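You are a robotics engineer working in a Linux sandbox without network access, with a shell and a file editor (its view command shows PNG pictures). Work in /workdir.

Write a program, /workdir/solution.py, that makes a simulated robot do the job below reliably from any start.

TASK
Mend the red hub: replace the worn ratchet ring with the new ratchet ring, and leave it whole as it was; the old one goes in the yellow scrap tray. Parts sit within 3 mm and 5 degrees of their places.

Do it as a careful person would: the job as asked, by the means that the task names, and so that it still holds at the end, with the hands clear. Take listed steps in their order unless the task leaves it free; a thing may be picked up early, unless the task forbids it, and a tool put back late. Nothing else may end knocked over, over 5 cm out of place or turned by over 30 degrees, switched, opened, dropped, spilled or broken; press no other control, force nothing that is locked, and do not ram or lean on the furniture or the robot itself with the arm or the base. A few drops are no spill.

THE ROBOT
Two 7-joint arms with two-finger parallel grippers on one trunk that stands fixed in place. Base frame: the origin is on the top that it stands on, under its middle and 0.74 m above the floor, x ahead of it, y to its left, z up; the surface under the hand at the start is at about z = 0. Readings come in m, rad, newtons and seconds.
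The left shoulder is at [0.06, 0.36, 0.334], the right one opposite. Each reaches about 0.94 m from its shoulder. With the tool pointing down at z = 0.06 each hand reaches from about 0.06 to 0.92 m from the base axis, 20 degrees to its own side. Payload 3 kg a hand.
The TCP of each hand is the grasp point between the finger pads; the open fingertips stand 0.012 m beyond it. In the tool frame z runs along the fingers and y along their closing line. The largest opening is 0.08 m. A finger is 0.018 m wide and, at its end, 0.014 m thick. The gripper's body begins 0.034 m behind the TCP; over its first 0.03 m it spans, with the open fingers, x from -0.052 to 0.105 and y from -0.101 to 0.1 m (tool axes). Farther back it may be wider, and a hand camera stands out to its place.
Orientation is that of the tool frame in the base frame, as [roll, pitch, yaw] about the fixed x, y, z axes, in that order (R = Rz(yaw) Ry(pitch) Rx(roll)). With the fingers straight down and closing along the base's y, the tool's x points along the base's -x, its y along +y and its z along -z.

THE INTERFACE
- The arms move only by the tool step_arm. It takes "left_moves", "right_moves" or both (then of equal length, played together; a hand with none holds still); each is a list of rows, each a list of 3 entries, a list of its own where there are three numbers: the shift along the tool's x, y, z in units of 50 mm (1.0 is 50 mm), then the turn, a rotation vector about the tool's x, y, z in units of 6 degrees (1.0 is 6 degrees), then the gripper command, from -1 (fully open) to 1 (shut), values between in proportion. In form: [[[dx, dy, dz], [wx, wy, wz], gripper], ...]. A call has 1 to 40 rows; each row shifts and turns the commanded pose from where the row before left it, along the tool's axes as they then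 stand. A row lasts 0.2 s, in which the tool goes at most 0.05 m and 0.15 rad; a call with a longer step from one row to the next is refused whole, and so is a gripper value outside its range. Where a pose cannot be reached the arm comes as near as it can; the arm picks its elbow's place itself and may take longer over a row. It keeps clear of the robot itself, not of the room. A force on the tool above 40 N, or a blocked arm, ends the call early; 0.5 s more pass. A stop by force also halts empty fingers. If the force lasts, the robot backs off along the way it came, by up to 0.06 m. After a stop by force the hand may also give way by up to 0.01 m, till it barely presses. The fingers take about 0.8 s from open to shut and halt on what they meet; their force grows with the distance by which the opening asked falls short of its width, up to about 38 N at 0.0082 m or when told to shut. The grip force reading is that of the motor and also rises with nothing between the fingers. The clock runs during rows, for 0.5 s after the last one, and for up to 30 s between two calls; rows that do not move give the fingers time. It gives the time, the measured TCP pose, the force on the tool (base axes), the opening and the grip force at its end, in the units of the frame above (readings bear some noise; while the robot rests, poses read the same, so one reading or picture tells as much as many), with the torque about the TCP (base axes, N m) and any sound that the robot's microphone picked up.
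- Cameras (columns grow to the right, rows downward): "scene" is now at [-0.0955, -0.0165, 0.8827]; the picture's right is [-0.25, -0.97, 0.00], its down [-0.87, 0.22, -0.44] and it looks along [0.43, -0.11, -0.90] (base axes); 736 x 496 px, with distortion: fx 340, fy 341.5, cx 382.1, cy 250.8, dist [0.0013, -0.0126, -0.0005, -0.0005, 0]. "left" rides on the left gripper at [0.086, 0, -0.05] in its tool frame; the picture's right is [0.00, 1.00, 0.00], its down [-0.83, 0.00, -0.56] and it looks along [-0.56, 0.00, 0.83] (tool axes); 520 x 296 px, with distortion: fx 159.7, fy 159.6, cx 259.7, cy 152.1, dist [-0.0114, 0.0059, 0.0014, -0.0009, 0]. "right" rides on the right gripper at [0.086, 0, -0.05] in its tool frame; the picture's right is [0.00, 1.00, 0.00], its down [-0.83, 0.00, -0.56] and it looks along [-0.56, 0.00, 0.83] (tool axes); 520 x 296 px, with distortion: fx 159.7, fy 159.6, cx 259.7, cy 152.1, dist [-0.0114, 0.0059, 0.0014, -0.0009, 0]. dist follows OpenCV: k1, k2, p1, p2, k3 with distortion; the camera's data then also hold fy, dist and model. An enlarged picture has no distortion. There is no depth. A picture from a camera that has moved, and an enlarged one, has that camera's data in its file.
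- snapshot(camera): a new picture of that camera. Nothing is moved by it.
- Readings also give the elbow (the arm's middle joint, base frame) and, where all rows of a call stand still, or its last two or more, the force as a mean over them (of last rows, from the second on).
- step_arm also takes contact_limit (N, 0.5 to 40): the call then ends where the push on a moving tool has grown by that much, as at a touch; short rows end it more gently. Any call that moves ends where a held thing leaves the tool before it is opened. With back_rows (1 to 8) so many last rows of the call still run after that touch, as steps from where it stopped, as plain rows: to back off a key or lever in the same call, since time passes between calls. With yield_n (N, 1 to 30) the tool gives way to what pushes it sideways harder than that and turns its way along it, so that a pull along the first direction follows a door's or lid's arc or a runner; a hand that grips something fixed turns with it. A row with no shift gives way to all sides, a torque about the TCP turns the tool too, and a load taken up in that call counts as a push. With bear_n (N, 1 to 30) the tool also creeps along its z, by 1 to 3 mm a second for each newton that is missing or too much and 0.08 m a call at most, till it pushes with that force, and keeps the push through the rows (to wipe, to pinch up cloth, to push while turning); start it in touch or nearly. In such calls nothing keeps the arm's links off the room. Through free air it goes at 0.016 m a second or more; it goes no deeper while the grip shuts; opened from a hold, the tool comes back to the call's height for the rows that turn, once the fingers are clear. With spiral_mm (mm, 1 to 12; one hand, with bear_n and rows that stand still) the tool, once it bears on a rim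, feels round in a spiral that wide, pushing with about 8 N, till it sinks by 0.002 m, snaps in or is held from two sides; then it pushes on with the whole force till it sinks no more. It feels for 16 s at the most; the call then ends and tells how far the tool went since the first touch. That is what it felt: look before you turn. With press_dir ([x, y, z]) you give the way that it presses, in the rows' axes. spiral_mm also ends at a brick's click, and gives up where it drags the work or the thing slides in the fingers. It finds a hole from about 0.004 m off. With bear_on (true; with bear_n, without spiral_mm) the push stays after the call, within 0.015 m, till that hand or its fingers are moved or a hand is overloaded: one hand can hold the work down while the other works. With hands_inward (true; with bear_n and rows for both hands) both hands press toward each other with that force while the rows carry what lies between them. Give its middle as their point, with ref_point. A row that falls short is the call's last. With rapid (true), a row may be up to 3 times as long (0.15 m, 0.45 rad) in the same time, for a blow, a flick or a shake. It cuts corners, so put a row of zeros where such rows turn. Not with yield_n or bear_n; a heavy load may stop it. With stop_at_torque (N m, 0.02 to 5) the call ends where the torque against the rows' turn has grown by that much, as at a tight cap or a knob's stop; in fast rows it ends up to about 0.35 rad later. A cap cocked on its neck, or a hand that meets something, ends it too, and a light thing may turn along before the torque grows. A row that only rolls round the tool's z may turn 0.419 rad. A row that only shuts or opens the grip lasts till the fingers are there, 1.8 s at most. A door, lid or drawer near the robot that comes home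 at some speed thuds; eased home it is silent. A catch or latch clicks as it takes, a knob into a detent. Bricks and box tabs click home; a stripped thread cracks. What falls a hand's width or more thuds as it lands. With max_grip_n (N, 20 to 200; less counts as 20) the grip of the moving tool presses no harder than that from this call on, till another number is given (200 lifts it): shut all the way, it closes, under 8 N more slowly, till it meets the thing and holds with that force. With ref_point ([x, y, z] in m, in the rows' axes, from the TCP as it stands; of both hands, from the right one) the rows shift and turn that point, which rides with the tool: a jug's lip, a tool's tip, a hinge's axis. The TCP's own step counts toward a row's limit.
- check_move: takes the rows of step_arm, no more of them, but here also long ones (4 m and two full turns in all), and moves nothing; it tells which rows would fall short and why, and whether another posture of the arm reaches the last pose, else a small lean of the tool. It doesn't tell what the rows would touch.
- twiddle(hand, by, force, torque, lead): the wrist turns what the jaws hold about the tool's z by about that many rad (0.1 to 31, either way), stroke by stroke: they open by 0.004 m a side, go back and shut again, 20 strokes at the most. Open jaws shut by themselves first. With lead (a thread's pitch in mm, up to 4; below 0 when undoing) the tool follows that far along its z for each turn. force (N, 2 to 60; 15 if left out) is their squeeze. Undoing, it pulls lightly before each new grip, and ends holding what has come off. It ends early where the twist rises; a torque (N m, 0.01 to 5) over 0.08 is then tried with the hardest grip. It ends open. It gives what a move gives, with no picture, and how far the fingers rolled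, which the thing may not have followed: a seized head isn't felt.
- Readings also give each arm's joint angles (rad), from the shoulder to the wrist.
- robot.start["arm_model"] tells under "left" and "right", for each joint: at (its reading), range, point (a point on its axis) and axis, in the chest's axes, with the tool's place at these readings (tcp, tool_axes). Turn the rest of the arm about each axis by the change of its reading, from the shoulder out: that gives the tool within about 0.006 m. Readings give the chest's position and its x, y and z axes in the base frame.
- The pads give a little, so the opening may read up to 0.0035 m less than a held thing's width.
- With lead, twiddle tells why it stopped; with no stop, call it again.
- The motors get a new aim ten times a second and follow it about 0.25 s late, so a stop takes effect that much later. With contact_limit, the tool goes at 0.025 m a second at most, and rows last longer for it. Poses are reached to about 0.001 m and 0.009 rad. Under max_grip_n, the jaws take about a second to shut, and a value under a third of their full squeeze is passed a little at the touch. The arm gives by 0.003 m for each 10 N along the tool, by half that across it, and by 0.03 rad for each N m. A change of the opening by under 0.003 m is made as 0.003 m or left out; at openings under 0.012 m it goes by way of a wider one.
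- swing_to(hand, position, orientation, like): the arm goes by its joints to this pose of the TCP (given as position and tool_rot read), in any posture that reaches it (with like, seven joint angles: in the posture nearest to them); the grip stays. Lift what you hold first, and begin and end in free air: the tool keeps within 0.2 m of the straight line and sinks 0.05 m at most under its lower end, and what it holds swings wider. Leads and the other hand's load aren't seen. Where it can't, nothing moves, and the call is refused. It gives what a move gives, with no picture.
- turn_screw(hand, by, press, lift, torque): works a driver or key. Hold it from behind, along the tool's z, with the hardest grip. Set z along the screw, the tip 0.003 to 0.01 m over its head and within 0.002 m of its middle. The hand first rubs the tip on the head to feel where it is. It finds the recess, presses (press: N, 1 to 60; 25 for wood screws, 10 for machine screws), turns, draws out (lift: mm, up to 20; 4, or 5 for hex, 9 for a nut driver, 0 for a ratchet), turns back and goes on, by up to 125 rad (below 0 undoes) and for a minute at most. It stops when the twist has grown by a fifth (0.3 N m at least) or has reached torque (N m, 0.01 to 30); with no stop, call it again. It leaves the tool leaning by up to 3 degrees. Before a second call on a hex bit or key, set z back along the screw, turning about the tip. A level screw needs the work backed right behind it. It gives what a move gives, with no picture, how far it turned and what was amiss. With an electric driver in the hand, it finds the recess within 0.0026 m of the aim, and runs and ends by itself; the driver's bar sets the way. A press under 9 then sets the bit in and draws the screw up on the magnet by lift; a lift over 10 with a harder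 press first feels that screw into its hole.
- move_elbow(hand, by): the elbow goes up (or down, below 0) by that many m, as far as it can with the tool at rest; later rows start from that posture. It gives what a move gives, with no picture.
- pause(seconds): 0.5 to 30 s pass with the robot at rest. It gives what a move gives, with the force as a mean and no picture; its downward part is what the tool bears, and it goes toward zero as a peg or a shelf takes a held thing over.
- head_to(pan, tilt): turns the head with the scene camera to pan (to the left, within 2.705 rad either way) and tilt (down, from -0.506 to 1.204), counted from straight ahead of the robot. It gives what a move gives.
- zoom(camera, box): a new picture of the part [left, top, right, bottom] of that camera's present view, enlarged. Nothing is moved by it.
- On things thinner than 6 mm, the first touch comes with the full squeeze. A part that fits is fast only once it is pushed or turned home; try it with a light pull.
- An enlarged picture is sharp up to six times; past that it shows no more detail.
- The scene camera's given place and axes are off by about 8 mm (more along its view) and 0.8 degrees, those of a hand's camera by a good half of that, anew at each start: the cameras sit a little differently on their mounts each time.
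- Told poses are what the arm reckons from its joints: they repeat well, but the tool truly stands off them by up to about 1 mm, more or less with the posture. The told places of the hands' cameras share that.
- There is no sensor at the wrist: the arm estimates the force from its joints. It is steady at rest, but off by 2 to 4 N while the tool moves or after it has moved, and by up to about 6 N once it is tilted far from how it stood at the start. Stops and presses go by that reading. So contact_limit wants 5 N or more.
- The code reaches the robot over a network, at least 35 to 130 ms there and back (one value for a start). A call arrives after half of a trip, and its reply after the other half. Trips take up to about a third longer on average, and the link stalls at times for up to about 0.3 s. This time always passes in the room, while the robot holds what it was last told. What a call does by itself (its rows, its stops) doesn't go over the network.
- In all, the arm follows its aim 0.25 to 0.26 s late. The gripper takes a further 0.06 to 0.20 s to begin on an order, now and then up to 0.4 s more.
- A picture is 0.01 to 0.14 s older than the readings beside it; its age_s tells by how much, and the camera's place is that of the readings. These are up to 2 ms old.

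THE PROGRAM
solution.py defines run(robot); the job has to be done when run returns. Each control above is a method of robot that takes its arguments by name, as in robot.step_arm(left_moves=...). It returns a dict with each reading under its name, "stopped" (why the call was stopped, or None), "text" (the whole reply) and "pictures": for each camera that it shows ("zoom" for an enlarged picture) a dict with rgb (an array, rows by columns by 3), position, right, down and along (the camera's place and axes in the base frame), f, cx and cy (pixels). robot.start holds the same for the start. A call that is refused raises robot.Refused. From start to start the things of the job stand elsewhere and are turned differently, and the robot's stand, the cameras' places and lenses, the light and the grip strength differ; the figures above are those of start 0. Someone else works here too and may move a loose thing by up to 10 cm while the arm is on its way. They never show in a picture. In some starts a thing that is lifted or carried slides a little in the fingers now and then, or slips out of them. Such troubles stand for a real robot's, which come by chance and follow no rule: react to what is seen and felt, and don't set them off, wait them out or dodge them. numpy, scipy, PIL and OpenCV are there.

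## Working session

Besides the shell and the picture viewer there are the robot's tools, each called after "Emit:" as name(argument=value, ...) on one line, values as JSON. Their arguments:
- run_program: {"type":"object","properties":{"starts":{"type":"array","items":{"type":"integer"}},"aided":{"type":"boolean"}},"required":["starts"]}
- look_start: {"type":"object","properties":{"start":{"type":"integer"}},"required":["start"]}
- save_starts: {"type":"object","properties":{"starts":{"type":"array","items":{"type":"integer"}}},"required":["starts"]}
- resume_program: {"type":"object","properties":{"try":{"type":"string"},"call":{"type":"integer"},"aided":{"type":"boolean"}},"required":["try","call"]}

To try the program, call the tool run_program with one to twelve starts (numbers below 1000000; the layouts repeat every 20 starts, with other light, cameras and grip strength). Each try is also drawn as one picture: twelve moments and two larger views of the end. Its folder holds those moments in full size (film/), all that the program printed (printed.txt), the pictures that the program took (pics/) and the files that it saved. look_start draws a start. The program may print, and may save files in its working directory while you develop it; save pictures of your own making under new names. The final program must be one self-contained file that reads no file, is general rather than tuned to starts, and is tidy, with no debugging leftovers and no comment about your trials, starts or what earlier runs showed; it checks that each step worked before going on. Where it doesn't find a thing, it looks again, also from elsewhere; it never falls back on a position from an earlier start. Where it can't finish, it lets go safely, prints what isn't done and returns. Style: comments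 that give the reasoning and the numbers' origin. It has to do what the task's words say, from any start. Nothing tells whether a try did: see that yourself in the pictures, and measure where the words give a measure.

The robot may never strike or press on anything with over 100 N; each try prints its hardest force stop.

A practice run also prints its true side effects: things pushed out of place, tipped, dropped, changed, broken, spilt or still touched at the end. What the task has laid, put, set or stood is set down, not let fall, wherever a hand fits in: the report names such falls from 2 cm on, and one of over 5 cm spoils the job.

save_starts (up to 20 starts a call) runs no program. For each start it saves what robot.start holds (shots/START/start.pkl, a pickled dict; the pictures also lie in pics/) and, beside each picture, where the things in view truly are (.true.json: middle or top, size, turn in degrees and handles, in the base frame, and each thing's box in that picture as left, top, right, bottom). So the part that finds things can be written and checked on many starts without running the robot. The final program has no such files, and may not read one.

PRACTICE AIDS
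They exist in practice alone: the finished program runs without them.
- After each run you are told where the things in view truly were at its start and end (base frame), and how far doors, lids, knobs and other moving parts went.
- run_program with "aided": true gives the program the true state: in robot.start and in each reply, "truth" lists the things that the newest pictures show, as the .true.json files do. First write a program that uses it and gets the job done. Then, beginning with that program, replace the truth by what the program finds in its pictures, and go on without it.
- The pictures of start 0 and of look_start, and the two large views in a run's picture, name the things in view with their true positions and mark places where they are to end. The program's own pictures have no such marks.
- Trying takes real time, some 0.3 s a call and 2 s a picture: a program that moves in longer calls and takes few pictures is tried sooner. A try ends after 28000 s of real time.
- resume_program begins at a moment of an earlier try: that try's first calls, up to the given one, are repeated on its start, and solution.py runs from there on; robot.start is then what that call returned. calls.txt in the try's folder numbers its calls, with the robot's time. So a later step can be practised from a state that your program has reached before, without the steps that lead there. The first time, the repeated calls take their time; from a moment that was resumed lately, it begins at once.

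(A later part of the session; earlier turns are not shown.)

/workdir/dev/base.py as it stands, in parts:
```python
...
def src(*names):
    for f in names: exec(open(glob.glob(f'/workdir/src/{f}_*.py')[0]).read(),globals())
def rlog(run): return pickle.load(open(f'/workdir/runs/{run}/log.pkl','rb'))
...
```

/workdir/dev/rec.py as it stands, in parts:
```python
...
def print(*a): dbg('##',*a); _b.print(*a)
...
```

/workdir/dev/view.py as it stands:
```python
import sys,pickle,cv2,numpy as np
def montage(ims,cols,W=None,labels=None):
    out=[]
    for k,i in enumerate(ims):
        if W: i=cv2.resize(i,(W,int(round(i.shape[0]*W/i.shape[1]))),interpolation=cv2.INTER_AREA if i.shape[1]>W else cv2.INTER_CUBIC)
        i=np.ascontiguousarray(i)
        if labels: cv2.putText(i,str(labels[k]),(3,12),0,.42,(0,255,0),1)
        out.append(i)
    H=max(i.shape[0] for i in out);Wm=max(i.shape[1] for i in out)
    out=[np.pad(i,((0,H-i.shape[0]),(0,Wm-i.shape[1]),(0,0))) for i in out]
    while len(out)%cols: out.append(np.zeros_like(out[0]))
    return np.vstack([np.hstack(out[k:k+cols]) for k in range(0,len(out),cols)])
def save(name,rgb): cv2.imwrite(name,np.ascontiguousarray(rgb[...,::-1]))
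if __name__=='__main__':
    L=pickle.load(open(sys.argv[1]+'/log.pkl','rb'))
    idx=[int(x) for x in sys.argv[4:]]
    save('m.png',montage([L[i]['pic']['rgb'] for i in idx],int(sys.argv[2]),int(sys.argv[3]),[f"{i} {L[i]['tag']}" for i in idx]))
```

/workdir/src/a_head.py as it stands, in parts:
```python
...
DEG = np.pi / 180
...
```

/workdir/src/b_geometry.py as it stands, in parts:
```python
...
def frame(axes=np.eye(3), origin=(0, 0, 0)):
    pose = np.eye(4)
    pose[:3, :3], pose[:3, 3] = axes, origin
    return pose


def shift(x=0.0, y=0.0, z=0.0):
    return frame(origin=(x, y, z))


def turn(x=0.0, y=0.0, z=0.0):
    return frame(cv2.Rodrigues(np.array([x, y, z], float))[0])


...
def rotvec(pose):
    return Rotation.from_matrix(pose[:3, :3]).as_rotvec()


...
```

```bash
cd /workdir && cat src/i_job2.py; cat dev/base.py dev/rec.py dev/build.py
```

```text
    # Taking and putting.

    def approaches(self, part, tools, arms, heights):
        """Bring one of the arms over one of these grips after another, the roomiest
        first, and give that grip. Where the map leaves no room at all it may only be
        too cautious, so the likeliest grips are then tried from higher up, by feel."""
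        opening = part.width + SLACK
        for arm in arms:
            for number in itertools.islice(self.fitting(arm, tools, opening, heights), 5):
                self.use(arm)
                hover = max(HOVER, ABOVE_HUB - tools[number][2, 3]) if on_axle(part) else HOVER
                if self.travel(shift(z=hover) @ tools[number]) and arm.can_go(tools[number]):
                    yield number
        room, chances = Room(heights, *TIGHT), []
        for arm, (number, tool) in itertools.product(arms, enumerate(tools)):
            joints = arm.solve(tool)
            if joints is not None:
                hand = np.vstack([carry(tool, HAND), arm.link_points(joints)])
                fingers = room.overlap(carry(tool, finger_points(opening)))
                overlap = room.overlap(hand=hand)
                chances.append((10 * np.mean(fingers > 0) + 100 * overlap.mean(),
                                max(overlap.max(), fingers.max()), number, arm))
        for _, depth, number, arm in sorted(chances, key=lambda chance: chance[0])[:4]:
            self.use(arm)
            if self.travel(shift(z=HOVER + depth) @ tools[number]) and arm.can_go(tools[number]):
                yield number

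    def take(self, part, arms):
        """Grip the part and lift it clear. Returns the hand's tilt at which a fallen
        part will stand, or None if it stood already."""
        if on_axle(part):
            self.use(self.arms[0])
            if not self.check_axle(part):
                raise Trouble(f"the {part.name} is not on the hub")
            arms, heights = self.arms[:1], self.heights_at_axle()
        else:
            heights = self.heights(without=part)
        if on_axle(part) or lean(part.pose) < STANDING:
            tools = end_grips(part, part.pose)
            tilts = [None] * len(tools)
        else:
            tools, tilts = map(list, zip(*turning_grips(part) or [(None, None)]))
        grips = [inv(part.pose) @ tool for tool in tools if tool is not None]

        for number in self.approaches(part, tools[:len(grips)], arms, heights):
            arm = self.arm
            arm.open_to(part.width + SLACK)
            if not on_axle(part):
                if arm.lower(tools[number][2, 3] + HOVER) > 3 * MM:
                    arm.rise(HOVER)
                    continue
                if not self.check(part, part.pose):
                    raise Trouble(f"the {part.name} is no longer where it was")
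            tool = self.off_the_axle(part.pose @ grips[number])
            arm.settle(shift(z=arm.tool[2, 3] - tool[2, 3]) @ tool)
            if arm.lower(tool[2, 3]) < 2 * MM:
                break
            arm.rise(HOVER)
        else:
            raise Stuck(f"the {part.name} lies where no hand can grip it")

        arm.open_to(0)
        # The pads give, so the opening reads up to 3.5 mm under the width.
        if not -4.5 * MM < arm.opening - part.width < (2 * MM if tilts[number] is None else 6 * MM):
            self.let_go(part)
            raise Trouble(f"the fingers missed the {part.name}")
        part.in_hand = inv(arm.tool) @ part.pose
        part.in_hand[1, 3] -= (part.in_hand @ part.middle)[1, 3]    # the jaws have centred it
        way = AXLE_TOP + 15 * MM - part.pose[2, 3] if on_axle(part) else 20 * MM
        part.pose, part.where = None, "hand"
        # The cap takes up to 25 N, for which the arm stretches by 8 mm: so slowly at first.
        if arm.rise(14 * MM, 2 * MM) or arm.rise(way - 8 * MM):
            raise Trouble(f"the {part.name} does not come free")
        return tilts[number]

    def off_the_axle(self, tool):
        """Raised, if the gripper's body would otherwise come down on the axle's top."""
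        if norm((tool - self.bench.hub)[:2, 3]) > 0.02:
            return tool
        return shift(z=max(0, self.bench.hub[2, 3] + AXLE_TOP - PALM + MM - tool[2, 3])) @ tool

    def let_go(self, part):
        """Open, and draw the hand straight up and off the part."""
        self.arm.open_to(max(self.arm.opening, part.width) + SLACK)
        part.where = "axle" if self.over_axle() else "bench"
        part.pose = None
        self.arm.rise(HOVER, 8 * MM)

    def over_axle(self):
        return norm((self.arm.tool - self.bench.hub)[:2, 3]) < 0.03

    def measure_in_hand(self, part):
        """See how the part sits in the fingers now; it may have slid or tipped."""
        arm = self.arm
        pose = arm.tool @ part.in_hand
        if arm.opening > part.width - 6 * MM:
            view = arm.look_at(carry(pose, part.corners()), 9 * MM)
            slides = grid(span(8 * MM, 0.5 * MM), span(0.5 * MM, 0.5 * MM), span(13 * MM, 0.5 * MM))
            tips = span(24 * DEG, 4 * DEG)
            middle = shift(*(part.in_hand @ part.middle)[:3, 3])
            guesses = [arm.tool @ middle @ turn(y=tip) @ inv(middle) @ part.in_hand for tip in tips]
            # Depth shows only faintly in one view, so no change is assumed without cause.
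            costs = [0.006 * abs(slides[:, 0]) / MM + 0.002 * abs(slides[:, 2]) / MM
                     + 0.003 * abs(tip) / DEG for tip in tips]
            pose, agreement = seek(part.shape, [view], guesses, slides @ arm.tool[:3, :3].T,
                                   [0.7 * MM] * 3 + [DEG], costs=costs, blur=0.2 * MM)
            dbg('   in hand', (inv(arm.tool) @ pose - part.in_hand)[:3, 3] * 1000, rotvec(inv(arm.tool) @ pose @ inv(part.in_hand)) / DEG)  #D
            if shows(part, pose, agreement, [view]):
                part.in_hand = inv(arm.tool) @ pose
                return True
            return False
        raise Trouble(f"the {part.name} is no longer in the fingers")

    def spots(self):
        """Bare places on the bench, the best first: roomy, and about 13 cm from the hub."""
        room = cv2.distanceTransform((self.heights() == 0).astype(np.uint8), cv2.DIST_L2, 5) * CELL
        merit = 1 + 3 * np.minimum(room, 0.055) - 0.6 * abs(away_from(self.bench.hub[:3, 3]) - 0.13)
        return list(itertools.islice(peaks(merit * (room > 0.03), 0.03, 0), 30))

    def set_down(self, part, places, level, tilt=None, then=None):
        """Set the held part down at the best of these places, on a surface this high:
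        upright, or with the hand at the given tilt. then is an arm that must reach it there.
        False if this arm can do it at none of them."""
        arm = self.arm
        yaw = np.arctan2(-arm.tool[0, 1], arm.tool[1, 1])

        def tool_for(place, spin):
            tool = hand_down((0, 0, 0), yaw + spin, tilt or 0)
            pose = tool @ part.in_hand
            if tilt is None:
                pose = levelled(pose)
            pose = shift(*place - (pose @ part.middle)[:2, 3]) @ pose
            return part.rested(pose, level) @ inv(part.in_hand)

        heights, opening = self.heights(), part.width + SLACK
        if then:
            places = [place for place in places if next(
                self.fitting(then, end_grips(part, shift(*place)), opening, heights), -1) >= 0]
        choices = list(itertools.product(places, SPINS[::2] if tilt is None else SPINS))
        tools = [tool_for(*choice) for choice in choices]
        for number in itertools.islice(self.fitting(arm, tools, opening, heights), 8):
            place = choices[number][0]
            if not (self.travel(shift(z=HOVER) @ tools[number]) and arm.can_go(tools[number])):
                continue
            if not self.still_free(part, place, level):
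                self.resurvey()
                raise Trouble("something has moved where the part was to go")
            self.measure_in_hand(part)
            tool = tool_for(*choices[number])
            arm.settle(shift(z=arm.tool[2, 3] - tool[2, 3]) @ tool)
            # Aimed 3 mm too deep, so that it is the touch that ends the way.
            left = arm.lower(tool[2, 3] - 3 * MM)
            if left > 12 * MM:
                arm.rise(HOVER)
                continue
            pose = arm.tool @ part.in_hand
            arm.rise(0.7 * MM)
            self.let_go(part)
            if lean(pose) < part.topples:
                pose = levelled(pose)
            self.check(part, part.rested(pose, level), 10 * MM if tilt is None else 20 * MM)
            return True
        return False

    def still_free(self, part, place, level):
        """Someone else works here too, so a place is looked at just before it is used."""
        patch = np.vstack([ring_of(radius * MM, level) for radius in (6, 12, 18, 24)]) + [*place, 0]
        view = self.arm.look_at(patch, 20 * MM)
        pixels = view.project(patch)
        load = view.project(carry(self.arm.tool @ part.in_hand, part.corners()))
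        pixels = pixels[pixels[:, 1] < load[:, 1].min() - 10]
        wanted = coloured(view, "gold") if level else plain(view).astype(np.float32)
        dbg('   free', len(pixels), sample(wanted, pixels[None]).mean() if len(pixels) else -1)  #D
        return not len(pixels) or sample(wanted, pixels[None]).mean() > 0.9

    def tray_places(self):
        """Places well inside the tray, as it stands now, the middle first."""
        if self.bench.tray is None:
            self.resurvey()
        if self.bench.tray is None:
            raise Stuck("no yellow tray was found")
        depth = self.bench.tray.depth(PLACES)
        return list(peaks(depth, 0.01, 0.032))

    def thread(self, part):
        """Lower the held part over the axle to its seat, and let go of it there."""
        arm = self.arm

        def tool_for(z):
            pose = self.hub_hand(0) @ part.in_hand
            pose = shift(*(self.bench.hub - pose)[:3, 3] + [0, 0, z]) @ levelled(pose)
            return pose @ inv(part.in_hand)

        if not self.travel(tool_for(AXLE_TOP + 28 * MM)):
            raise Stuck("the arm cannot get over the hub")
        for attempt in range(3):
            self.measure_in_hand(part)
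            arm.settle(tool_for(AXLE_TOP + 28 * MM))
            arm.lower(tool_for(AXLE_TOP + 4 * MM)[2, 3])
            arm.settle(tool_for(AXLE_TOP + 4 * MM))
            home = self.off_the_axle(tool_for(part.seat - MM))
            left = arm.lower(home[2, 3])
            dbg('   thread', part.name, left * 1000)  #D
            if (arm.tool @ part.in_hand)[2, 3] < AXLE_TOP - 4 * MM:
                break
            arm.rise(28 * MM)       # it stands on the axle's top: measure again
        else:
            raise Trouble(f"the {part.name} does not go over the axle")
        if part is self.cap:
            self.press(home[2, 3])
        self.let_go(part)
        self.check_axle(part)

    def press(self, z):
        """Push down till the cap snaps home, which takes up to about 25 N. The arm gives
        by 0.3 mm for each newton, so a step of 1 mm adds some 3 N."""
        arm = self.arm
        arm.heard, pushed = "", 0.0
        while "snap" not in arm.heard and arm.reading("force")[2] < 32 and pushed < 25 * MM:
            arm.rise(-1.5 * MM, 0.75 * MM)
            pushed += 1.5 * MM
        arm.rise(max(arm.reading("force")[2], 0) * 0.3 * MM, 2 * MM)
        return "snap" in arm.heard

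    # The order of the work.

    def advance(self, part, goal):
        """Do the next thing that brings this part nearer to its goal."""
        main, other = self.arms
        if part.where != "hand":
            if part.pose is None:
                return self.search(part)
            # The arm that takes it should be one that can also deliver it.
            arms = [other, main] if goal == "tray" and part.relayed else [main, other]
            part.tilt = self.take(part, arms)
        arm = self.arm
        if part.tilt is not None:
            done = self.set_down(part, self.spots(), 0, part.tilt)
        elif goal == "hub" and arm is main:
            return self.thread(part)
        elif goal == "tray" and self.set_down(part, self.tray_places(), TRAY_FLOOR):
            if part.pose is not None and self.bench.tray.depth(part.pose[:3, 3]) > 15 * MM:
                part.where = "tray"
            return
        else:
            # Out of this arm's reach, it is passed to the other one by way of the bench.
            then = None if goal == "bench" and arm is main else other if arm is main else main
            part.relayed = then is other
            done = self.set_down(part, self.spots(), 0, then=then)
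        if not done:
            raise Stuck(f"there is no place for the {part.name}")

    def bring(self, part, goal):
        for _ in range(12):
            if part.where == goal and part.pose is not None:
                return
            try:
                self.advance(part, goal)
            except Trouble as trouble:
                print(trouble)
                if part.where == "hand" and self.arm.opening < part.width - 6 * MM:
                    self.robot.pause(seconds=3)     # it may still be rolling
                    self.let_go(part)
                    part.where = "axle"             # the first place to look
        raise Stuck(f"the {part.name} did not get to the {goal}")

    def mend(self):
        for self.arm in self.arms + self.arms[:1]:
            self.park()
        self.arm = None
        self.find_hub()
        places = self.likely_places(self.new, self.first_survey)
        if not any(self.inspect(self.new, place) for place in places):
            self.search(self.new)
        for part in (self.cap, self.body, self.spring):
            self.bring(part, "bench")
        self.bring(self.worn, "tray")
        self.measure_axle()
        for part in (self.new, self.spring, self.body, self.cap):
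            self.bring(part, "hub")


def on_axle(part):
    return part.where in ("hub", "axle")


def changed(view, before):
    """1 where a picture differs from an earlier one taken from about the same pose."""
    height, width = view.rgb.shape[:2]
    pixels = grid(np.arange(height), np.arange(width))[:, ::-1].reshape(height, width, 2)
    pixels = before.project(view.on_level(pixels, 0))
    earlier = sample(before.smooth, pixels)
    # Against the range of each pixel's neighbours, as edges never match exactly.
    over = np.maximum(view.smooth - cv2.dilate(earlier, disc(1)), cv2.erode(earlier, disc(1)) - view.smooth)
    return (over.max(2) / 0.04 - 0.4).clip(0, 1) * before.holds(pixels, 3)


def run(robot):
    job = Job(robot)
    try:
        job.mend()
        print("The hub is mended, and the worn ring lies in the scrap tray.")
    except (Stuck, Trouble) as reason:
        print(f"Not done: {reason}.")
    job.park()
import pickle,sys,glob
sys.path.insert(0,'/workdir/dev')
import cv2, numpy as np
from numpy.linalg import inv,norm
from scipy.spatial.transform import Rotation
from view import montage,save
np.set_printoptions(precision=2,suppress=True,linewidth=170)
MM=1e-3
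for f in ('b_geometry','c_edges'): exec(open(f'/workdir/src/{f}.py').read())
def campose(p): 
    R=np.array([p['right'],p['down'],p['along']]).T
    return frame(Rotation.from_matrix(R).as_matrix(),p['position'])
def load(run):
    L=pickle.load(open(f'/workdir/runs/{run}/log.pkl','rb'))
    for e in L:
        e['tool']=frame(e['R'],e['p']); e['view']=View(e['pic'],campose(e['pic']),e['tool'])
    return L
def draw(view,terms,k=2,gamma=.6,crop=None,col=(0,255,0)):
    im=cv2.resize((255*(view.rgb/255.)**gamma).astype('uint8'),None,fx=k,fy=k,interpolation=cv2.INTER_CUBIC)
    allp=[]
    for pose,P in terms:
        px=(view.pixels(carry(pose,P))+.5)*k-.5; allp.append(px)
        for u,v in px:
            if 0<=u<im.shape[1]-1 and 0<=v<im.shape[0]-1: im[int(v):int(v)+2,int(u):int(u)+2]=col
    if crop:
        allp=np.vstack(allp);c=(allp.min(0)+allp.max(0))/2;w,h=crop
        l=int(np.clip(c[0]-w/2,0,max(0,im.shape[1]-w)));t=int(np.clip(c[1]-h/2,0,max(0,im.shape[0]-h)))
        im=im[t:t+h,l:l+w]
    return im
RUNS=['007_start%d'%s for s in (1,2,3,5,8,10,11,17)]
def unit(v): return np.array(v,float)/norm(v)
def nominal(L):
    e=L[0]; m=inv(e['tool'])@e['view'].camera; return m
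def line(a,b,n):
    a,b=np.array(a,float),np.array(b,float); return np.linspace(a,b,n)*MM,np.tile(unit(b-a),(n,1))
def circle(r,z,n=60,c=(0,0),a0=0,a1=2*np.pi):
    a=np.linspace(a0,a1,n,endpoint=False); return np.c_[c[0]+r*np.cos(a),c[1]+r*np.sin(a),z+0*a]*MM,np.c_[-np.sin(a),np.cos(a),0*a]
def cat(ls): return np.vstack([l[0] for l in ls]),np.vstack([l[1] for l in ls])
def padedges(op,g):
    h=op*500; za,zb,yc,yc2,xa=g; out=[]
    for s in(-1,1):
        out+=[line((xa,s*(h+2),za),(xa,s*(h+9),za),12),line((-8.75,s*(h+1.5),zb),(-8.75,s*(h+6),zb),8),line((8.75,s*(h+yc2),-4),(8.75,s*(h+yc),9),16)]
    return cat(out)
NAMES=dict(cap='axle end cap',body='black freehub body',spring='ratchet spring',worn='worn ratchet ring',new='new ratchet ring')
def loadcal():
    C=pickle.load(open('/workdir/dev/cal.pkl','rb'));D={}
    for r in RUNS:
        D[r]=load(r)
        for e in D[r]: e['view'].camera=e['tool']@C[r][0]; e['hub']=C[r][1]; e['run']=r; e['mount']=C[r][0]
    return [e for r in RUNS for e in D[r]]
def src(*names):
    for f in names: exec(open(glob.glob(f'/workdir/src/{f}_*.py')[0]).read(),globals())
def rlog(run): return pickle.load(open(f'/workdir/runs/{run}/log.pkl','rb'))
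def zooms(run): return {i:o['pictures']['zoom'] for i,(n,k,o) in enumerate(rlog(run)) if n=='zoom'}
class Replay:
    class Refused(Exception): pass
    class End(BaseException): pass
    def __init__(s,run,stop=None): s.log=rlog(run); s.start=s.log[0][2]; s.i=0; s.stop=stop or len(s.log)-1
    def __getattr__(s,n):
        def f(**k):
            if s.i>=s.stop: raise s.End('end')
            s.i+=1; m,_,out=s.log[s.i]
            if m!=n: raise s.End(f'diverged at {s.i}: {m} vs {n}')
            if isinstance(out,str): raise s.Refused(out)
            return out
        return f


# ---- dev only
import pickle as _pk, builtins as _b, traceback as _tb, time as _tm
_OUT=open('out.txt','w')
def dbg(*a):
    _OUT.write(' '.join(np.array2string(x,precision=4,suppress_small=True) if isinstance(x,np.ndarray) else (f'{x:.4g}' if isinstance(x,(float,np.floating)) else str(x)) for x in a)+'\n'); _OUT.flush()
def print(*a): dbg('##',*a); _b.print(*a)
class Rec:
    def __init__(s,r): s._r=r; s.start=r.start; s.Refused=r.Refused; s.log=[('start',{},r.start)]
    def __getattr__(s,n):
        def f(**k):
            try: out=getattr(s._r,n)(**k)
            except s._r.Refused as e:
                s.log.append((n,k,str(e))); dbg(' ',len(s.log)-1,n,'REFUSED',str(e)[:200]); raise
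            s.log.append((n,k,out))
            if n in('step_arm','swing_to'):
                side=k.get('hand') or ('left' if 'left_moves' in k else 'right')
                ex=[l for l in out['text'].split('\n') if l.startswith('heard') or 'out of reach' in l]
                dbg(' ',len(s.log)-1,n[:5],side[0],out['time'],out[side+'_position'],out[side+'_force'],out[side+'_opening'],np.round(out[side+'_joint angles'],2).tolist()[:3],(out['stopped'] or '')[:70],*[e[:90] for e in ex])
            elif n=='check_move' and 'short: row' in out['text']: dbg(' ',len(s.log)-1,out['text'][:200])
            elif n=='zoom': dbg(' ',len(s.log)-1,'zoom')
            return out
        return f
_run=run
def run(robot):
    r=Rec(robot); t=_tm.process_time()
    try: _run(r)
    except Exception: dbg(_tb.format_exc()); raise
    finally: dbg('## cpu',_tm.process_time()-t,'calls',len(r.log)); _pk.dump(r.log,open('log.pkl','wb'))
# build.py [final | extra dev files...]; lines ending in '#D' are dev-only
import sys,glob
src=''.join(open(f).read() for f in sorted(glob.glob('/workdir/src/*.py')))
if sys.argv[1:]==['final']:
    src=''.join(l for l in src.splitlines(True) if not l.rstrip().endswith('#D'))
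else:
    src+=''.join('\n'+open(f).read() for f in sys.argv[1:])+open('/workdir/dev/rec.py').read()
compile(src,'solution.py','exec'); open('/workdir/solution.py','w').write(src)
print(len(src.splitlines()),'lines')
```

```bash
cd /workdir && sed -n 150,500p runs/011_start6/out.txt | grep -v '^ *[0-9]* zoom$' | grep -v '^ *[0-9]* swing l' | grep -v '^ *[0-9]* swing r' | cut -c1-220
```

```text
   in hand [-0.0304  0.0814 -0.4694] [ 0.0266 -0.1047  0.0001]
   shows end cap 0.4078 0.7848 [ 0.3501 -0.0921  0.0442] 0.2348
  151 step_ l 176.2 [0.3533, -0.0916, 0.0583] [0.0, 1.2, 0.8] 0.0212 [1.05, 0.46, -0.05] 
  152 step_ l 177 [0.3526, -0.0912, 0.0583] [-1.5, 1.7, 0.6] 0.0212 [1.05, 0.46, -0.05] 
  153 step_ l 177.8 [0.3533, -0.0909, 0.0582] [0.1, 0.9, 1.3] 0.0212 [1.05, 0.46, -0.05] 
  154 step_ l 183.4 [0.3538, -0.0917, 0.0138] [1.4, -0.4, -0.1] 0.0212 [1.06, 0.58, -0.05] stopped in row 24 (left hand): the force on the tool changed by as muc
  155 step_ l 184.2 [0.3525, -0.0917, 0.0148] [0.1, 0.6, -0.3] 0.0212 [1.06, 0.58, -0.05] 
  156 step_ l 185.2 [0.3525, -0.0917, 0.0148] [0.0, 0.7, -0.3] 0.0342 [1.06, 0.58, -0.05] 
  157 step_ l 187 [0.3526, -0.0916, 0.0595] [-0.8, 1.2, 0.6] 0.0342 [1.06, 0.46, -0.06] 
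   shows end cap 0.6003 0.8293 [ 0.3516 -0.0924 -0.0001] 0.0355
  159 step_ l 189.2 [0.3528, -0.0916, 0.22] [-1.0, 0.8, 0.9] 0.0342 [1.04, 0.12, -0.04] 
   seat freehub body [-0.7585 -0.1982  0.2174]
   shows freehub body 0.6904 0.5421 [ 0.3089 -0.215   0.1202] 0.1496
  166 step_ l 197.3 [0.3085, -0.2145, 0.22] [-0.4, 1.2, -1.2] 0.047 [1.15, 0.35, 0.02] 
  167 step_ l 198.1 [0.3097, -0.2146, 0.2198] [1.0, 0.5, 1.5] 0.047 [1.15, 0.36, 0.01] 
  168 step_ l 198.8 [0.3087, -0.2155, 0.2201] [-1.6, 1.2, 0.5] 0.047 [1.15, 0.35, 0.01] 
  169 step_ l 199.6 [0.3083, -0.2146, 0.2198] [0.9, 1.5, 1.1] 0.047 [1.15, 0.35, 0.02] 
  170 step_ l 207.8 [0.3082, -0.2148, 0.144] [0.5, -0.5, 0.8] 0.047 [1.14, 0.47, 0.02] 
  171 step_ l 209.3 [0.3082, -0.2148, 0.144] [0.4, -0.5, 1.0] 0.0345 [1.14, 0.47, 0.02] 
  172 step_ l 211.5 [0.3081, -0.2147, 0.1576] [1.7, 1.6, 0.0] 0.0345 [1.14, 0.45, 0.02] 
  173 step_ l 214.5 [0.308, -0.2149, 0.2155] [-0.5, 0.4, -1.2] 0.0348 [1.14, 0.36, 0.03] 
  174 step_ l 215.5 [0.308, -0.2146, 0.2353] [1.2, 0.4, 1.1] 0.0348 [1.13, 0.33, 0.03] 
  177 step_ l 220.2 [0.4168, -0.1392, 0.0689] [-0.9, 1.1, 1.8] 0.0348 [0.96, 0.59, -0.01] 
   free 91 1
   in hand [-0.3766 -0.0675 -0.1382] [ 0.09   -0.7993 -0.0003]
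   shows freehub body 0.589 0.6548 [ 0.4179 -0.1393  0.045 ] 0.8044
  181 step_ l 223.2 [0.4147, -0.1409, 0.0697] [-1.1, -0.1, 1.2] 0.0348 [0.95, 0.59, 0.0] 
  182 step_ l 224 [0.4155, -0.1392, 0.0677] [-2.0, -0.9, 0.3] 0.0348 [0.96, 0.6, -0.0] 
  183 step_ l 224.8 [0.4156, -0.1407, 0.0697] [0.2, 0.6, 1.7] 0.0348 [0.95, 0.59, 0.0] 
  184 step_ l 230.5 [0.4142, -0.1408, 0.0248] [1.6, 0.0, 0.8] 0.0348 [0.96, 0.69, -0.0] stopped in row 25 (left hand): the force on the tool changed by as muc
  185 step_ l 231.4 [0.414, -0.1405, 0.0253] [-0.3, 1.4, -0.8] 0.0348 [0.96, 0.69, -0.0] 
  186 step_ l 232.4 [0.414, -0.1405, 0.0253] [-0.3, 1.5, -0.3] 0.0467 [0.96, 0.69, -0.0] 
  187 step_ l 234.2 [0.4138, -0.1404, 0.0702] [-0.1, 1.4, 1.3] 0.0467 [0.96, 0.59, -0.0] 
   shows freehub body 0.7209 0.7636 [ 0.415  -0.1407  0.0002] 0.1813
  189 step_ l 236.1 [0.415, -0.1393, 0.2201] [-2.5, 1.4, 0.9] 0.0467 [0.95, 0.32, 0.0] 
   seat spring [ 0.1011 -0.2641  0.1856]
   shows spring 0.6858 0.9042 [ 0.3098 -0.215   0.1292] 0.1899
  194 step_ l 239.2 [0.3097, -0.2143, 0.2206] [-1.6, 0.2, 1.7] 0.0377 [1.14, 0.35, 0.02] 
  195 step_ l 240 [0.3095, -0.2152, 0.2206] [-0.1, 0.7, 0.3] 0.0377 [1.14, 0.35, 0.02] 
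  196 step_ l 240.8 [0.3095, -0.2152, 0.2206] [-0.2, 0.8, 0.3] 0.0377 [1.14, 0.35, 0.02] 
  197 step_ l 241.6 [0.31, -0.2152, 0.2205] [1.0, 0.2, 0.7] 0.0377 [1.14, 0.35, 0.02] 
  198 step_ l 250.2 [0.3109, -0.2155, 0.1401] [0.3, 0.9, 1.6] 0.0377 [1.14, 0.48, 0.02] 
  199 step_ l 251.2 [0.3109, -0.2154, 0.1401] [0.2, 0.9, 1.7] 0.0284 [1.14, 0.48, 0.02] 
  200 step_ l 252.2 [0.3109, -0.2155, 0.1401] [0.3, 0.9, 1.6] 0.0406 [1.14, 0.48, 0.02] 
  201 step_ l 253.9 [0.3105, -0.215, 0.1855] [-1.8, 0.8, 1.2] 0.0406 [1.13, 0.4, 0.03] 
## the fingers missed the spring
## looking for the spring
  202 step_ l 254.9 [0.3106, -0.2151, 0.2199] [-0.7, 1.8, 2.0] 0.0406 [1.13, 0.35, 0.03] 
   seat spring [-0.1679 -0.9029 -0.0367]
   shows spring 0.7286 0.9509 [ 0.3095 -0.2157  0.129 ] 0.2811
   seat spring [-0.2143 -0.9793 -0.0739]
   shows spring 0.7342 0.9355 [ 0.3095 -0.2158  0.1289] 0.2757
  209 step_ l 259 [0.3094, -0.2149, 0.2197] [-1.1, 1.4, 1.4] 0.0374 [1.13, 0.35, 0.03] 
  210 step_ l 259.8 [0.3094, -0.216, 0.2197] [-1.1, -0.7, -0.3] 0.0374 [1.13, 0.36, 0.04] 
  211 step_ l 260.6 [0.3091, -0.2161, 0.2197] [0.1, -1.1, 1.9] 0.0374 [1.13, 0.36, 0.03] 
  212 step_ l 261.3 [0.3096, -0.2158, 0.2197] [0.3, -0.4, -0.9] 0.0374 [1.13, 0.36, 0.04] 
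  213 step_ l 269.8 [0.3095, -0.2156, 0.1422] [-1.3, -0.4, 1.5] 0.0374 [1.12, 0.48, 0.04] 
  214 step_ l 270.7 [0.3095, -0.2157, 0.1424] [-1.2, -0.3, 1.7] 0.0244 [1.12, 0.48, 0.04] 
  215 step_ l 272.9 [0.3098, -0.2157, 0.1553] [-0.4, -0.1, -0.3] 0.0244 [1.12, 0.46, 0.04] 
  216 step_ l 275.5 [0.3092, -0.2157, 0.2038] [-1.7, -0.9, 0.6] 0.0244 [1.12, 0.38, 0.05] 
  217 step_ l 277.4 [0.3094, -0.2158, 0.3236] [-1.4, 0.4, -0.7] 0.0244 [1.1, 0.25, 0.06] 
  218 swing_to REFUSED it found no way there; nothing moved
  222 step_ l 282.9 [0.1868, -0.168, 0.0582] [-1.6, 0.5, 0.3] 0.0244 [1.3, 0.47, 0.03] 
   free 96 1
   in hand [-0.2348  0.1355  0.0915] [-0.1594  0.2935 -0.0019]
   shows spring 0.6796 0.8954 [ 0.1869 -0.1678  0.0447] 0.5465
  226 step_ l 284.7 [0.1879, -0.1681, 0.0587] [0.1, 1.0, 0.3] 0.0244 [1.31, 0.47, 0.02] 
  227 step_ l 285.5 [0.1881, -0.1686, 0.0585] [-2.1, 0.6, 1.7] 0.0244 [1.31, 0.47, 0.02] 
  228 step_ l 286.3 [0.1875, -0.1677, 0.0578] [-1.0, 0.9, 1.2] 0.0244 [1.3, 0.47, 0.03] 
  229 step_ l 291.8 [0.188, -0.169, 0.0138] [0.0, -0.8, 2.0] 0.0244 [1.4, 0.59, -0.06] stopped in row 24 (left hand): the force on the tool changed by as muc
  230 step_ l 292.6 [0.188, -0.168, 0.0147] [-0.4, 0.8, 0.4] 0.0244 [1.4, 0.58, -0.06] 
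  231 step_ l 293.6 [0.1881, -0.168, 0.0147] [-0.5, 0.7, 0.3] 0.0383 [1.4, 0.58, -0.06] 
  232 step_ l 295.4 [0.1879, -0.1682, 0.0594] [1.3, 0.4, 1.2] 0.0383 [1.42, 0.47, -0.08] 
   shows spring 0.6115 1 [ 0.1871 -0.1685 -0.    ] 0.05031
  234 step_ l 297.5 [0.1878, -0.1683, 0.2197] [-0.3, -0.7, -0.2] 0.0383 [1.42, 0.13, -0.09] 
   seat worn ring [-0.5375 -0.1887  0.1719]
   shows worn ring 0.4665 0.5704 [ 0.3091 -0.215   0.1202] 0.2565
  240 step_ l 302.3 [0.3092, -0.2143, 0.22] [-2.3, 0.5, 0.1] 0.0423 [1.14, 0.35, 0.02] 
  241 step_ l 303.1 [0.3093, -0.2151, 0.22] [-0.2, -0.9, -1.5] 0.0423 [1.14, 0.35, 0.03] 
  242 step_ l 303.9 [0.3088, -0.2151, 0.2202] [-2.0, 1.7, 2.0] 0.0423 [1.14, 0.35, 0.03] 
  243 step_ l 304.6 [0.3088, -0.215, 0.2201] [-2.0, 1.8, 1.9] 0.0423 [1.14, 0.36, 0.03] 
  244 step_ l 313.2 [0.3088, -0.215, 0.1396] [0.6, 1.5, 2.3] 0.0423 [1.13, 0.48, 0.03] 
  245 step_ l 314.2 [0.3088, -0.215, 0.136] [-1.1, 0.6, 2.6] 0.0423 [1.13, 0.49, 0.03] 
  246 step_ l 315.9 [0.3088, -0.215, 0.1359] [-1.1, 0.6, 2.6] 0.0284 [1.13, 0.49, 0.03] 
  247 step_ l 318.1 [0.3088, -0.2152, 0.1502] [-1.2, -1.6, 1.4] 0.0284 [1.13, 0.46, 0.03] 
  248 step_ l 321.1 [0.3087, -0.2146, 0.2075] [0.4, 0.7, 1.6] 0.0284 [1.13, 0.37, 0.04] 
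  249 step_ l 322.8 [0.3087, -0.2151, 0.2272] [-1.2, 1.7, -0.6] 0.0284 [1.12, 0.34, 0.04] 
  254 step_ l 332.1 [0.2485, -0.0966, 0.0607] [-2.3, -1.5, 0.5] 0.0284 [1.01, 0.38, 0.15] 
   free 96 1
   in hand [-0.0023  0.1164  0.0777] [-0.3206  0.8038 -0.0045]
   shows worn ring 0.4416 0.9034 [ 0.2482 -0.0965  0.0447] 0.8654
  258 step_ l 333.9 [0.2487, -0.0963, 0.061] [-1.7, -1.2, 0.6] 0.0284 [1.0, 0.38, 0.16] 
  259 step_ l 334.7 [0.2486, -0.0964, 0.0609] [-0.8, -0.1, 0.4] 0.0284 [1.0, 0.38, 0.15] 
  260 step_ l 335.5 [0.2476, -0.0964, 0.061] [-2.4, 0.7, -0.2] 0.0284 [1.0, 0.38, 0.16] 
  261 step_ l 341.1 [0.2479, -0.0949, 0.0166] [0.6, -0.5, 0.3] 0.0284 [1.05, 0.5, 0.1] stopped in row 25 (left hand): the force on the tool changed by as muc
  262 step_ l 341.9 [0.2481, -0.0947, 0.0177] [-0.6, 0.6, -0.2] 0.0284 [1.05, 0.5, 0.1] 
  263 step_ l 342.8 [0.2481, -0.0947, 0.0177] [-0.5, 0.6, 0.0] 0.0415 [1.05, 0.5, 0.1] 
  264 step_ l 344.6 [0.2478, -0.0953, 0.0623] [-1.4, 0.5, 0.2] 0.0415 [1.01, 0.38, 0.15] 
   shows worn ring 0.7277 0.9772 [ 0.2473 -0.0945  0.    ] 0.04469
  266 step_ l 348.8 [0.248, -0.0958, 0.4806] [-2.7, -0.9, 0.2] 0.0415 [0.92, -0.21, 0.24] 
  279 step_ r 368.1 [0.3294, -0.1202, 0.4198] [1.6, -2.1, -1.2] 0.08 [0.56, -0.39, 0.02] 
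  280 step_ r 369.5 [0.3294, -0.1202, 0.4198] [1.7, -2.1, -1.2] 0.0302 [0.56, -0.39, 0.02] 
  282 step_ r 371 [0.3294, -0.1202, 0.4197] [1.7, -2.1, -1.3] 0.0798 [0.56, -0.39, 0.02] 
  288 step_ r 380.8 [0.2476, -0.0948, 0.0595] [0.0, -1.4, 0.4] 0.0798 [0.95, 0.1, 0.0] 
  290 step_ r 382.1 [0.2474, -0.095, 0.0595] [0.0, -1.5, 0.3] 0.0418 [0.95, 0.1, 0.0] 
  291 step_ r 382.8 [0.2474, -0.095, 0.0595] [0.0, -1.5, 0.2] 0.0418 [0.95, 0.1, 0.0] 
Traceback (most recent call last):
  File "solution.py", line 1557, in run
    try: _run(r)
         ~~~~^^^
  File "solution.py", line 1525, in run
    job.mend()
    ~~~~~~~~^^
  File "solution.py", line 1501, in mend
    self.bring(self.worn, "tray")
    ~~~~~~~~~~^^^^^^^^^^^^^^^^^^^
  File "solution.py", line 1482, in bring
    self.advance(part, goal)
    ~~~~~~~~~~~~^^^^^^^^^^^^
  File "solution.py", line 1459, in advance
    part.tilt = self.take(part, arms)
                ~~~~~~~~~^^^^^^^^^^^^
  File "solution.py", line 1276, in take
    if not self.check(part, part.pose):
           ~~~~~~~~~~^^^^^^^^^^^^^^^^^
  File "solution.py", line 1113, in check
    part.pose = found if shows(part, found, agreement, [view]) else None
                         ~~~~~^^^^^^^^^^^^^^^^^^^^^^^^^^^^^^^^
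  File "solution.py", line 382, in shows
    shares.append(sample(coloured(view, part.colour), view.project(skin)[None]).mean())
                         ~~~~~~~~^^^^^^^^^^^^^^^^^^^
  File "solution.py", line 323, in coloured
    red, green, blue = np.moveaxis((view.smooth ** 2 + 0.01) / view.grey, 2, 0)
                                   ~~~~~~~~~~~~~~~~~~~~~~~~~~^~~~~~~~~~~
TypeError: unsupported operand type(s) for /: 'float' and 'NoneType'

## cpu 17.09 calls 293
```

```bash
cd /workdir && cat > dev/aim.py <<'EOF'
import sys
exec(open('dev/base.py').read()); src('a','b')
L=rlog(sys.argv[1]); lo,hi=int(sys.argv[2]),int(sys.argv[3])
def T(o,s): return frame(Rotation.from_euler('xyz',o[s+'_tool_rot']).as_matrix(),o[s+'_position'])
aim={s:T(L[0][2],s) for s in('left','right')}; meas=dict(aim)
for i,(n,k,o) in enumerate(L):
    if isinstance(o,str): continue
    if n=='swing_to':
        s=k['hand']; aim[s]=frame(Rotation.from_euler('xyz',k['orientation']).as_matrix(),k['position']); meas[s]=T(o,s)
        if lo<=i<hi: print(i,'swing',(meas[s]-aim[s])[:3,3]*1000)
    if n=='step_arm':
        s='left' if 'left_moves' in k else 'right'
        D=np.eye(4)
        for r in k[s+'_moves']: D=D@shift(*np.array(r[0])*.05)@turn(*np.array(r[1])*6*DEG)
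        a=aim[s]@D; m=meas[s]@D; t=T(o,s)
        if lo<=i<hi: print(i,'step d',(m-meas[s])[:3,3]*1000,'  vs aim',(t-a)[:3,3]*1000,rotvec(t@inv(a))/DEG,'  vs meas',(t-m)[:3,3]*1000,rotvec(t@inv(m))/DEG,'STOP' if o['stopped'] else '')
        aim[s]=t if o['stopped'] else a; meas[s]=t
EOF
python3 dev/aim.py 011_start6 144 250 | cut -c1-170
```

```text
144 swing [ 0.12 -0.14 -0.5 ]
145 swing [-0.29  0.07  0.61]
147 step d [   0.3    -0.08 -340.3 ]   vs aim [-0.35  0.28 -0.7 ] [ 0.03 -0.18  0.25]   vs meas [-1.9  -0.02 -1.3 ] [-0.01  0.13  0.15] 
151 step d [1.86 0.1  0.  ]   vs aim [ 0.1   0.09 -0.39] [-0.01  0.05 -0.06]   vs meas [ 0.44 -0.2   0.3 ] [-0.04  0.23 -0.31] 
152 step d [-0.44  0.2  -0.3 ]   vs aim [-0.16  0.29 -0.09] [-0.04  0.02 -0.02]   vs meas [-0.26  0.2   0.3 ] [-0.03 -0.03  0.04] 
153 step d [ 0.26 -0.2  -0.3 ]   vs aim [0.28 0.79 0.11] [-0.07 -0.01  0.02]   vs meas [0.44 0.5  0.2 ] [-0.03 -0.03  0.04] 
154 step d [  0.     0.   -47.36]   vs aim [ 0.79 -0.07  3.07] [-0.07 -0.01  0.02]   vs meas [ 0.5  -0.8   2.96] [-0.  0.  0.] STOP
155 step d [0.  0.  0.7]   vs aim [-1.3 -0.   0.3] [-0.  0.  0.]   vs meas [-1.3 -0.   0.3] [-0.  0.  0.] 
156 step d [0. 0. 0.]   vs aim [-1.3 -0.   0.3] [-0.  0.  0.]   vs meas [0. 0. 0.] [-0.  0.  0.] 
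157 step d [ 0. -0. 45.]   vs aim [-1.2  0.1  0. ] [-0.  0.  0.]   vs meas [ 0.1  0.1 -0.3] [-0.  0.  0.] 
159 step d [ -0.   -0.  160.5]   vs aim [-1.   0.1  0. ] [-0.  0.  0.]   vs meas [0.2 0.  0. ] [-0.  0.  0.] 
160 swing [-0.24  0.14 -0.05]
161 swing [ 0.02  0.07 -0.49]
162 swing [0.49 0.29 0.05]
164 swing [-0.16 -0.11  0.15]
166 step d [0. 0. 0.]   vs aim [-0.16 -0.11  0.05] [-0.2   0.12 -0.09]   vs meas [ 0.   0.  -0.1] [ 0. -0.  0.] 
167 step d [ 0.41 -0.48  0.  ]   vs aim [ 0.63  0.27 -0.15] [ 0.12  0.23 -0.18]   vs meas [ 0.79  0.38 -0.2 ] [ 0.32  0.11 -0.09] 
168 step d [-0.79 -0.38  0.2 ]   vs aim [ 0.42 -0.25 -0.05] [ 0.03 -0.05  0.08]   vs meas [-0.21 -0.52  0.1 ] [-0.09 -0.29  0.26] 
169 step d [ 0.21  0.52 -0.1 ]   vs aim [-0.19  0.13 -0.25] [ 0.07  0.06 -0.01]   vs meas [-0.61  0.38 -0.2 ] [ 0.03  0.11 -0.09] 
170 step d [ -0.    0.  -75.8]   vs aim [-0.37  0.02 -0.24] [ 0.07  0.06 -0.01]   vs meas [-0.1 -0.2  0. ] [-0. -0.  0.] 
171 step d [0. 0. 0.]   vs aim [-0.37  0.02 -0.24] [ 0.07  0.06 -0.01]   vs meas [0. 0. 0.] [-0. -0.  0.] 
172 step d [ 0.  0. 14.]   vs aim [-0.46  0.11 -0.64] [ 0.07  0.06 -0.01]   vs meas [-0.1  0.1 -0.4] [-0. -0.  0.] 
173 step d [ 0.  0. 57.]   vs aim [-0.5  -0.16  0.25] [ 0.07  0.06 -0.01]   vs meas [-0.1 -0.2  0.9] [-0. -0.  0.] 
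174 step d [ 0.  0. 20.]   vs aim [-0.48  0.12  0.05] [ 0.07  0.06 -0.01]   vs meas [ 0.   0.3 -0.2] [-0. -0.  0.] 
175 swing [-0.78 -0.29 -0.01]
177 step d [   0.99   -0.   -166.4 ]   vs aim [ 0.72  0.53 -0.11] [0.01 0.   0.  ]   vs meas [ 1.51  0.8  -0.1 ] [-0. -0. -0.] 
181 step d [-1.56 -0.77  0.  ]   vs aim [ 0.18 -0.4   0.69] [-0.14  0.01  0.  ]   vs meas [-0.54 -0.93  0.8 ] [-0.15  0.    0.  ] 
182 step d [ 0.54  0.93 -0.8 ]   vs aim [ 0.43  0.37 -0.51] [ 0.23  0.12 -0.01]   vs meas [ 0.26  0.77 -1.2 ] [ 0.37  0.12 -0.01] 
183 step d [-0.26 -0.77  1.2 ]   vs aim [ 0.79 -0.36  0.28] [ 0.01  0.13 -0.01]   vs meas [ 0.36 -0.73  0.8 ] [-0.22  0.    0.  ] 
184 step d [  0.    -0.   -48.82]   vs aim [-0.72 -0.45  4.2 ] [ 0.01 -0.22 -0.01]   vs meas [-1.4  -0.1   3.92] [-0.   -0.34 -0.  ] STOP
185 step d [0.  0.  0.7]   vs aim [-0.2  0.3 -0.2] [0.   0.11 0.13]   vs meas [-0.2  0.3 -0.2] [0.   0.11 0.13] 
186 step d [0. 0. 0.]   vs aim [-0.2  0.3 -0.2] [0.   0.11 0.13]   vs meas [0. 0. 0.] [ 0. -0.  0.] 
187 step d [ 0.  0. 45.]   vs aim [-0.31  0.4  -0.3 ] [0.   0.   0.13]   vs meas [-0.2  0.1 -0.1] [ 0.   -0.11  0.  ] 
189 step d [  0.   -0.  149.8]   vs aim [ 0.89  1.5  -0.2 ] [0.11 0.11 0.12]   vs meas [1.2 1.1 0.1] [ 0.11  0.11 -0.  ] 
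190 swing [-0.01 -0.21 -0.45]
192 swing [0.19 0.15 0.65]
194 step d [0. 0. 0.]   vs aim [0.19 0.15 0.65] [0.1  0.12 0.09]   vs meas [0. 0. 0.] [ 0.07  0.   -0.  ] 
195 step d [ 0.07 -0.75  0.  ]   vs aim [-0.08 -0.    0.64] [0.19 0.23 0.18]   vs meas [-0.27 -0.15  0.  ] [0.09 0.11 0.09] 
196 step d [ 0.27  0.15 -0.  ]   vs aim [-0.35 -0.15  0.64] [0.28 0.35 0.27]   vs meas [-0.27 -0.15  0.  ] [0.09 0.11 0.09] 
197 step d [ 0.27  0.15 -0.  ]   vs aim [-0.13 -0.31  0.54] [-0.04  0.12  0.07]   vs meas [ 0.23 -0.15 -0.1 ] [-0.32 -0.23 -0.21] 
198 step d [  0.   -0.  -78.2]   vs aim [ 0.61 -0.66 -1.66] [-0.04  0.06  0.07]   vs meas [ 0.9 -0.3 -2.2] [-0.   -0.06  0.  ] 
199 step d [0. 0. 0.]   vs aim [ 0.61 -0.56 -1.66] [-0.04  0.12  0.07]   vs meas [0.  0.1 0. ] [ 0.    0.06 -0.  ] 
200 step d [0. 0. 0.]   vs aim [ 0.61 -0.66 -1.66] [-0.04  0.12  0.07]   vs meas [ 0.  -0.1  0. ] [ 0. -0.  0.] 
201 step d [ 0. -0. 45.]   vs aim [ 0.3  -0.13 -1.25] [-0.04  0.06  0.07]   vs meas [-0.4  0.5  0.4] [-0.   -0.06  0.  ] 
202 step d [-0.   0.  34.5]   vs aim [ 0.44 -0.21 -1.35] [0.08 0.12 0.07]   vs meas [ 0.1 -0.1 -0.1] [0.11 0.06 0.  ] 
203 swing [ 0.09  0.29 -0.15]
205 swing [ 0.19  0.19 -0.05]
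207 swing [ 0.2   0.26 -0.26]
209 step d [0. 0. 0.]   vs aim [ 0.2   0.26 -0.26] [-0.31 -0.17  0.21]   vs meas [0. 0. 0.] [-0.11  0.06  0.47] 
210 step d [ 0.06 -0.86  0.  ]   vs aim [ 0.15  0.02 -0.26] [-0.1   0.12 -0.12]   vs meas [-0.06 -0.24  0.  ] [ 0.21  0.29 -0.32] 
211 step d [0.06 0.24 0.  ]   vs aim [-0.2  -0.32 -0.26] [ 0.1  -0.23  0.09]   vs meas [-0.36 -0.34  0.  ] [ 0.21 -0.34  0.21] 
212 step d [0.36 0.34 0.  ]   vs aim [-0.06 -0.35 -0.25] [-0.22  0.06 -0.11]   vs meas [ 0.14 -0.04  0.  ] [-0.32  0.29 -0.21] 
213 step d [  0.   -0.  -77.4]   vs aim [-0.24 -0.45 -0.35] [-0.1   0.06 -0.23]   vs meas [-0.1  0.2 -0.1] [ 0.11 -0.   -0.12] 
214 step d [0. 0. 0.]   vs aim [-0.24 -0.55 -0.15] [-0.1   0.06 -0.23]   vs meas [ 0.  -0.1  0.2] [-0.  0. -0.] 
215 step d [-0.  0. 14.]   vs aim [ 0.07 -0.52 -1.25] [-0.1   0.06 -0.23]   vs meas [ 0.3 -0.  -1.1] [-0.  0. -0.] 
216 step d [-0.  0. 48.]   vs aim [-0.48 -0.44 -0.75] [-0.1   0.06 -0.23]   vs meas [-0.6 -0.   0.5] [-0.  0. -0.] 
217 step d [ -0.  -0. 120.]   vs aim [-0.15 -0.32 -0.95] [-0.1   0.06 -0.23]   vs meas [ 0.2 -0.1 -0.2] [-0.  0. -0.] 
219 swing [-0.76 -0.14 -0.03]
220 swing [ 0.08  0.34 -0.5 ]
222 step d [  -0.08   -0.35 -264.7 ]   vs aim [-0.45  0.69 -0.7 ] [-0.03  0.05 -0.1 ]   vs meas [-1.22 -0.05 -0.2 ] [-0.11  0.2   0.09] 
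226 step d [ 1.01 -0.18  0.  ]   vs aim [-0.36  0.77 -0.2 ] [-0.04  0.05  0.04]   vs meas [0.09 0.08 0.5 ] [-0.01 -0.    0.15] 
227 step d [-0.09 -0.08 -0.5 ]   vs aim [-0.06  0.35  0.1 ] [-0.06  0.05  0.25]   vs meas [ 0.29 -0.42  0.3 ] [-0.01 -0.    0.2 ] 
228 step d [-0.29  0.42 -0.3 ]   vs aim [-0.37  0.83 -0.3 ] [-0.07  0.05 -0.12]   vs meas [-0.31  0.48 -0.4 ] [-0.01 -0.   -0.37] 
229 step d [  0.    0.  -47.3]   vs aim [ 0.09 -0.53  3.  ] [-0.07  0.05 -0.01]   vs meas [ 0.5 -1.3  3.3] [-0.   -0.    0.11] STOP
230 step d [ 0.  -0.   0.7]   vs aim [0.  1.  0.2] [ 0. -0. -0.]   vs meas [0.  1.  0.2] [ 0. -0. -0.] 
231 step d [0. 0. 0.]   vs aim [0.1 1.  0.2] [ 0. -0. -0.]   vs meas [0.1 0.  0. ] [ 0. -0. -0.] 
232 step d [-0.  0. 45.]   vs aim [-0.1  0.8 -0.1] [ 0. -0. -0.]   vs meas [-0.2 -0.2 -0.3] [ 0. -0. -0.] 
234 step d [ -0.    0.  160.6]   vs aim [-0.2  0.7 -0.4] [ 0. -0. -0.]   vs meas [-0.1 -0.1 -0.3] [ 0. -0. -0.] 
235 swing [ 0.91 -0.22  0.12]
236 swing [-0.01 -0.11 -0.15]
238 swing [0.32 0.08 0.05]
240 step d [0. 0. 0.]   vs aim [0.32 0.08 0.05] [0.22 0.   0.21]   vs meas [0. 0. 0.] [-0.  0. -0.] 
241 step d [-0.07 -0.67 -0.  ]   vs aim [ 0.49 -0.05  0.05] [-0.1   0.01 -0.17]   vs meas [ 0.17 -0.13  0.  ] [-0.32  0.   -0.38] 
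242 step d [-0.17  0.13  0.  ]   vs aim [ 0.16 -0.18  0.25] [0.1  0.01 0.03]   vs meas [-0.33 -0.13  0.2 ] [0.21 0.   0.21] 
243 step d [ 0.33  0.13 -0.2 ]   vs aim [-0.17 -0.21  0.35] [0.31 0.01 0.24]   vs meas [-0.33 -0.03  0.1 ] [0.21 0.   0.21] 
244 step d [ -0.     0.   -79.15]   vs aim [-0.18  0.22 -1.01] [-0.1   0.01  0.24]   vs meas [ 0.   -0.   -1.35] [-0.41 -0.   -0.  ] 
245 step d [ 0.   -0.03 -3.96]   vs aim [-0.18  0.24 -0.65] [-0.22  0.01  0.24]   vs meas [-0.    0.03  0.36] [-0.11 -0.   -0.  ] 
246 step d [0. 0. 0.]   vs aim [-0.18  0.24 -0.75] [-0.22  0.01  0.24]   vs meas [ 0.   0.  -0.1] [-0.  0.  0.] 
247 step d [-0. -0. 14.]   vs aim [-0.18  0.09 -0.45] [-0.22  0.01  0.24]   vs meas [ 0.  -0.2  0.3] [-0.  0.  0.] 
248 step d [ 0. -0. 57.]   vs aim [-0.27  0.91 -0.15] [-0.22  0.01  0.24]   vs meas [-0.1  0.6  0.3] [-0.  0.  0.] 
249 step d [ 0.  0. 20.]   vs aim [-0.27  0.49 -0.45] [-0.22  0.01  0.24]   vs meas [ 0.  -0.5 -0.3] [-0.  0.  0.] 
```

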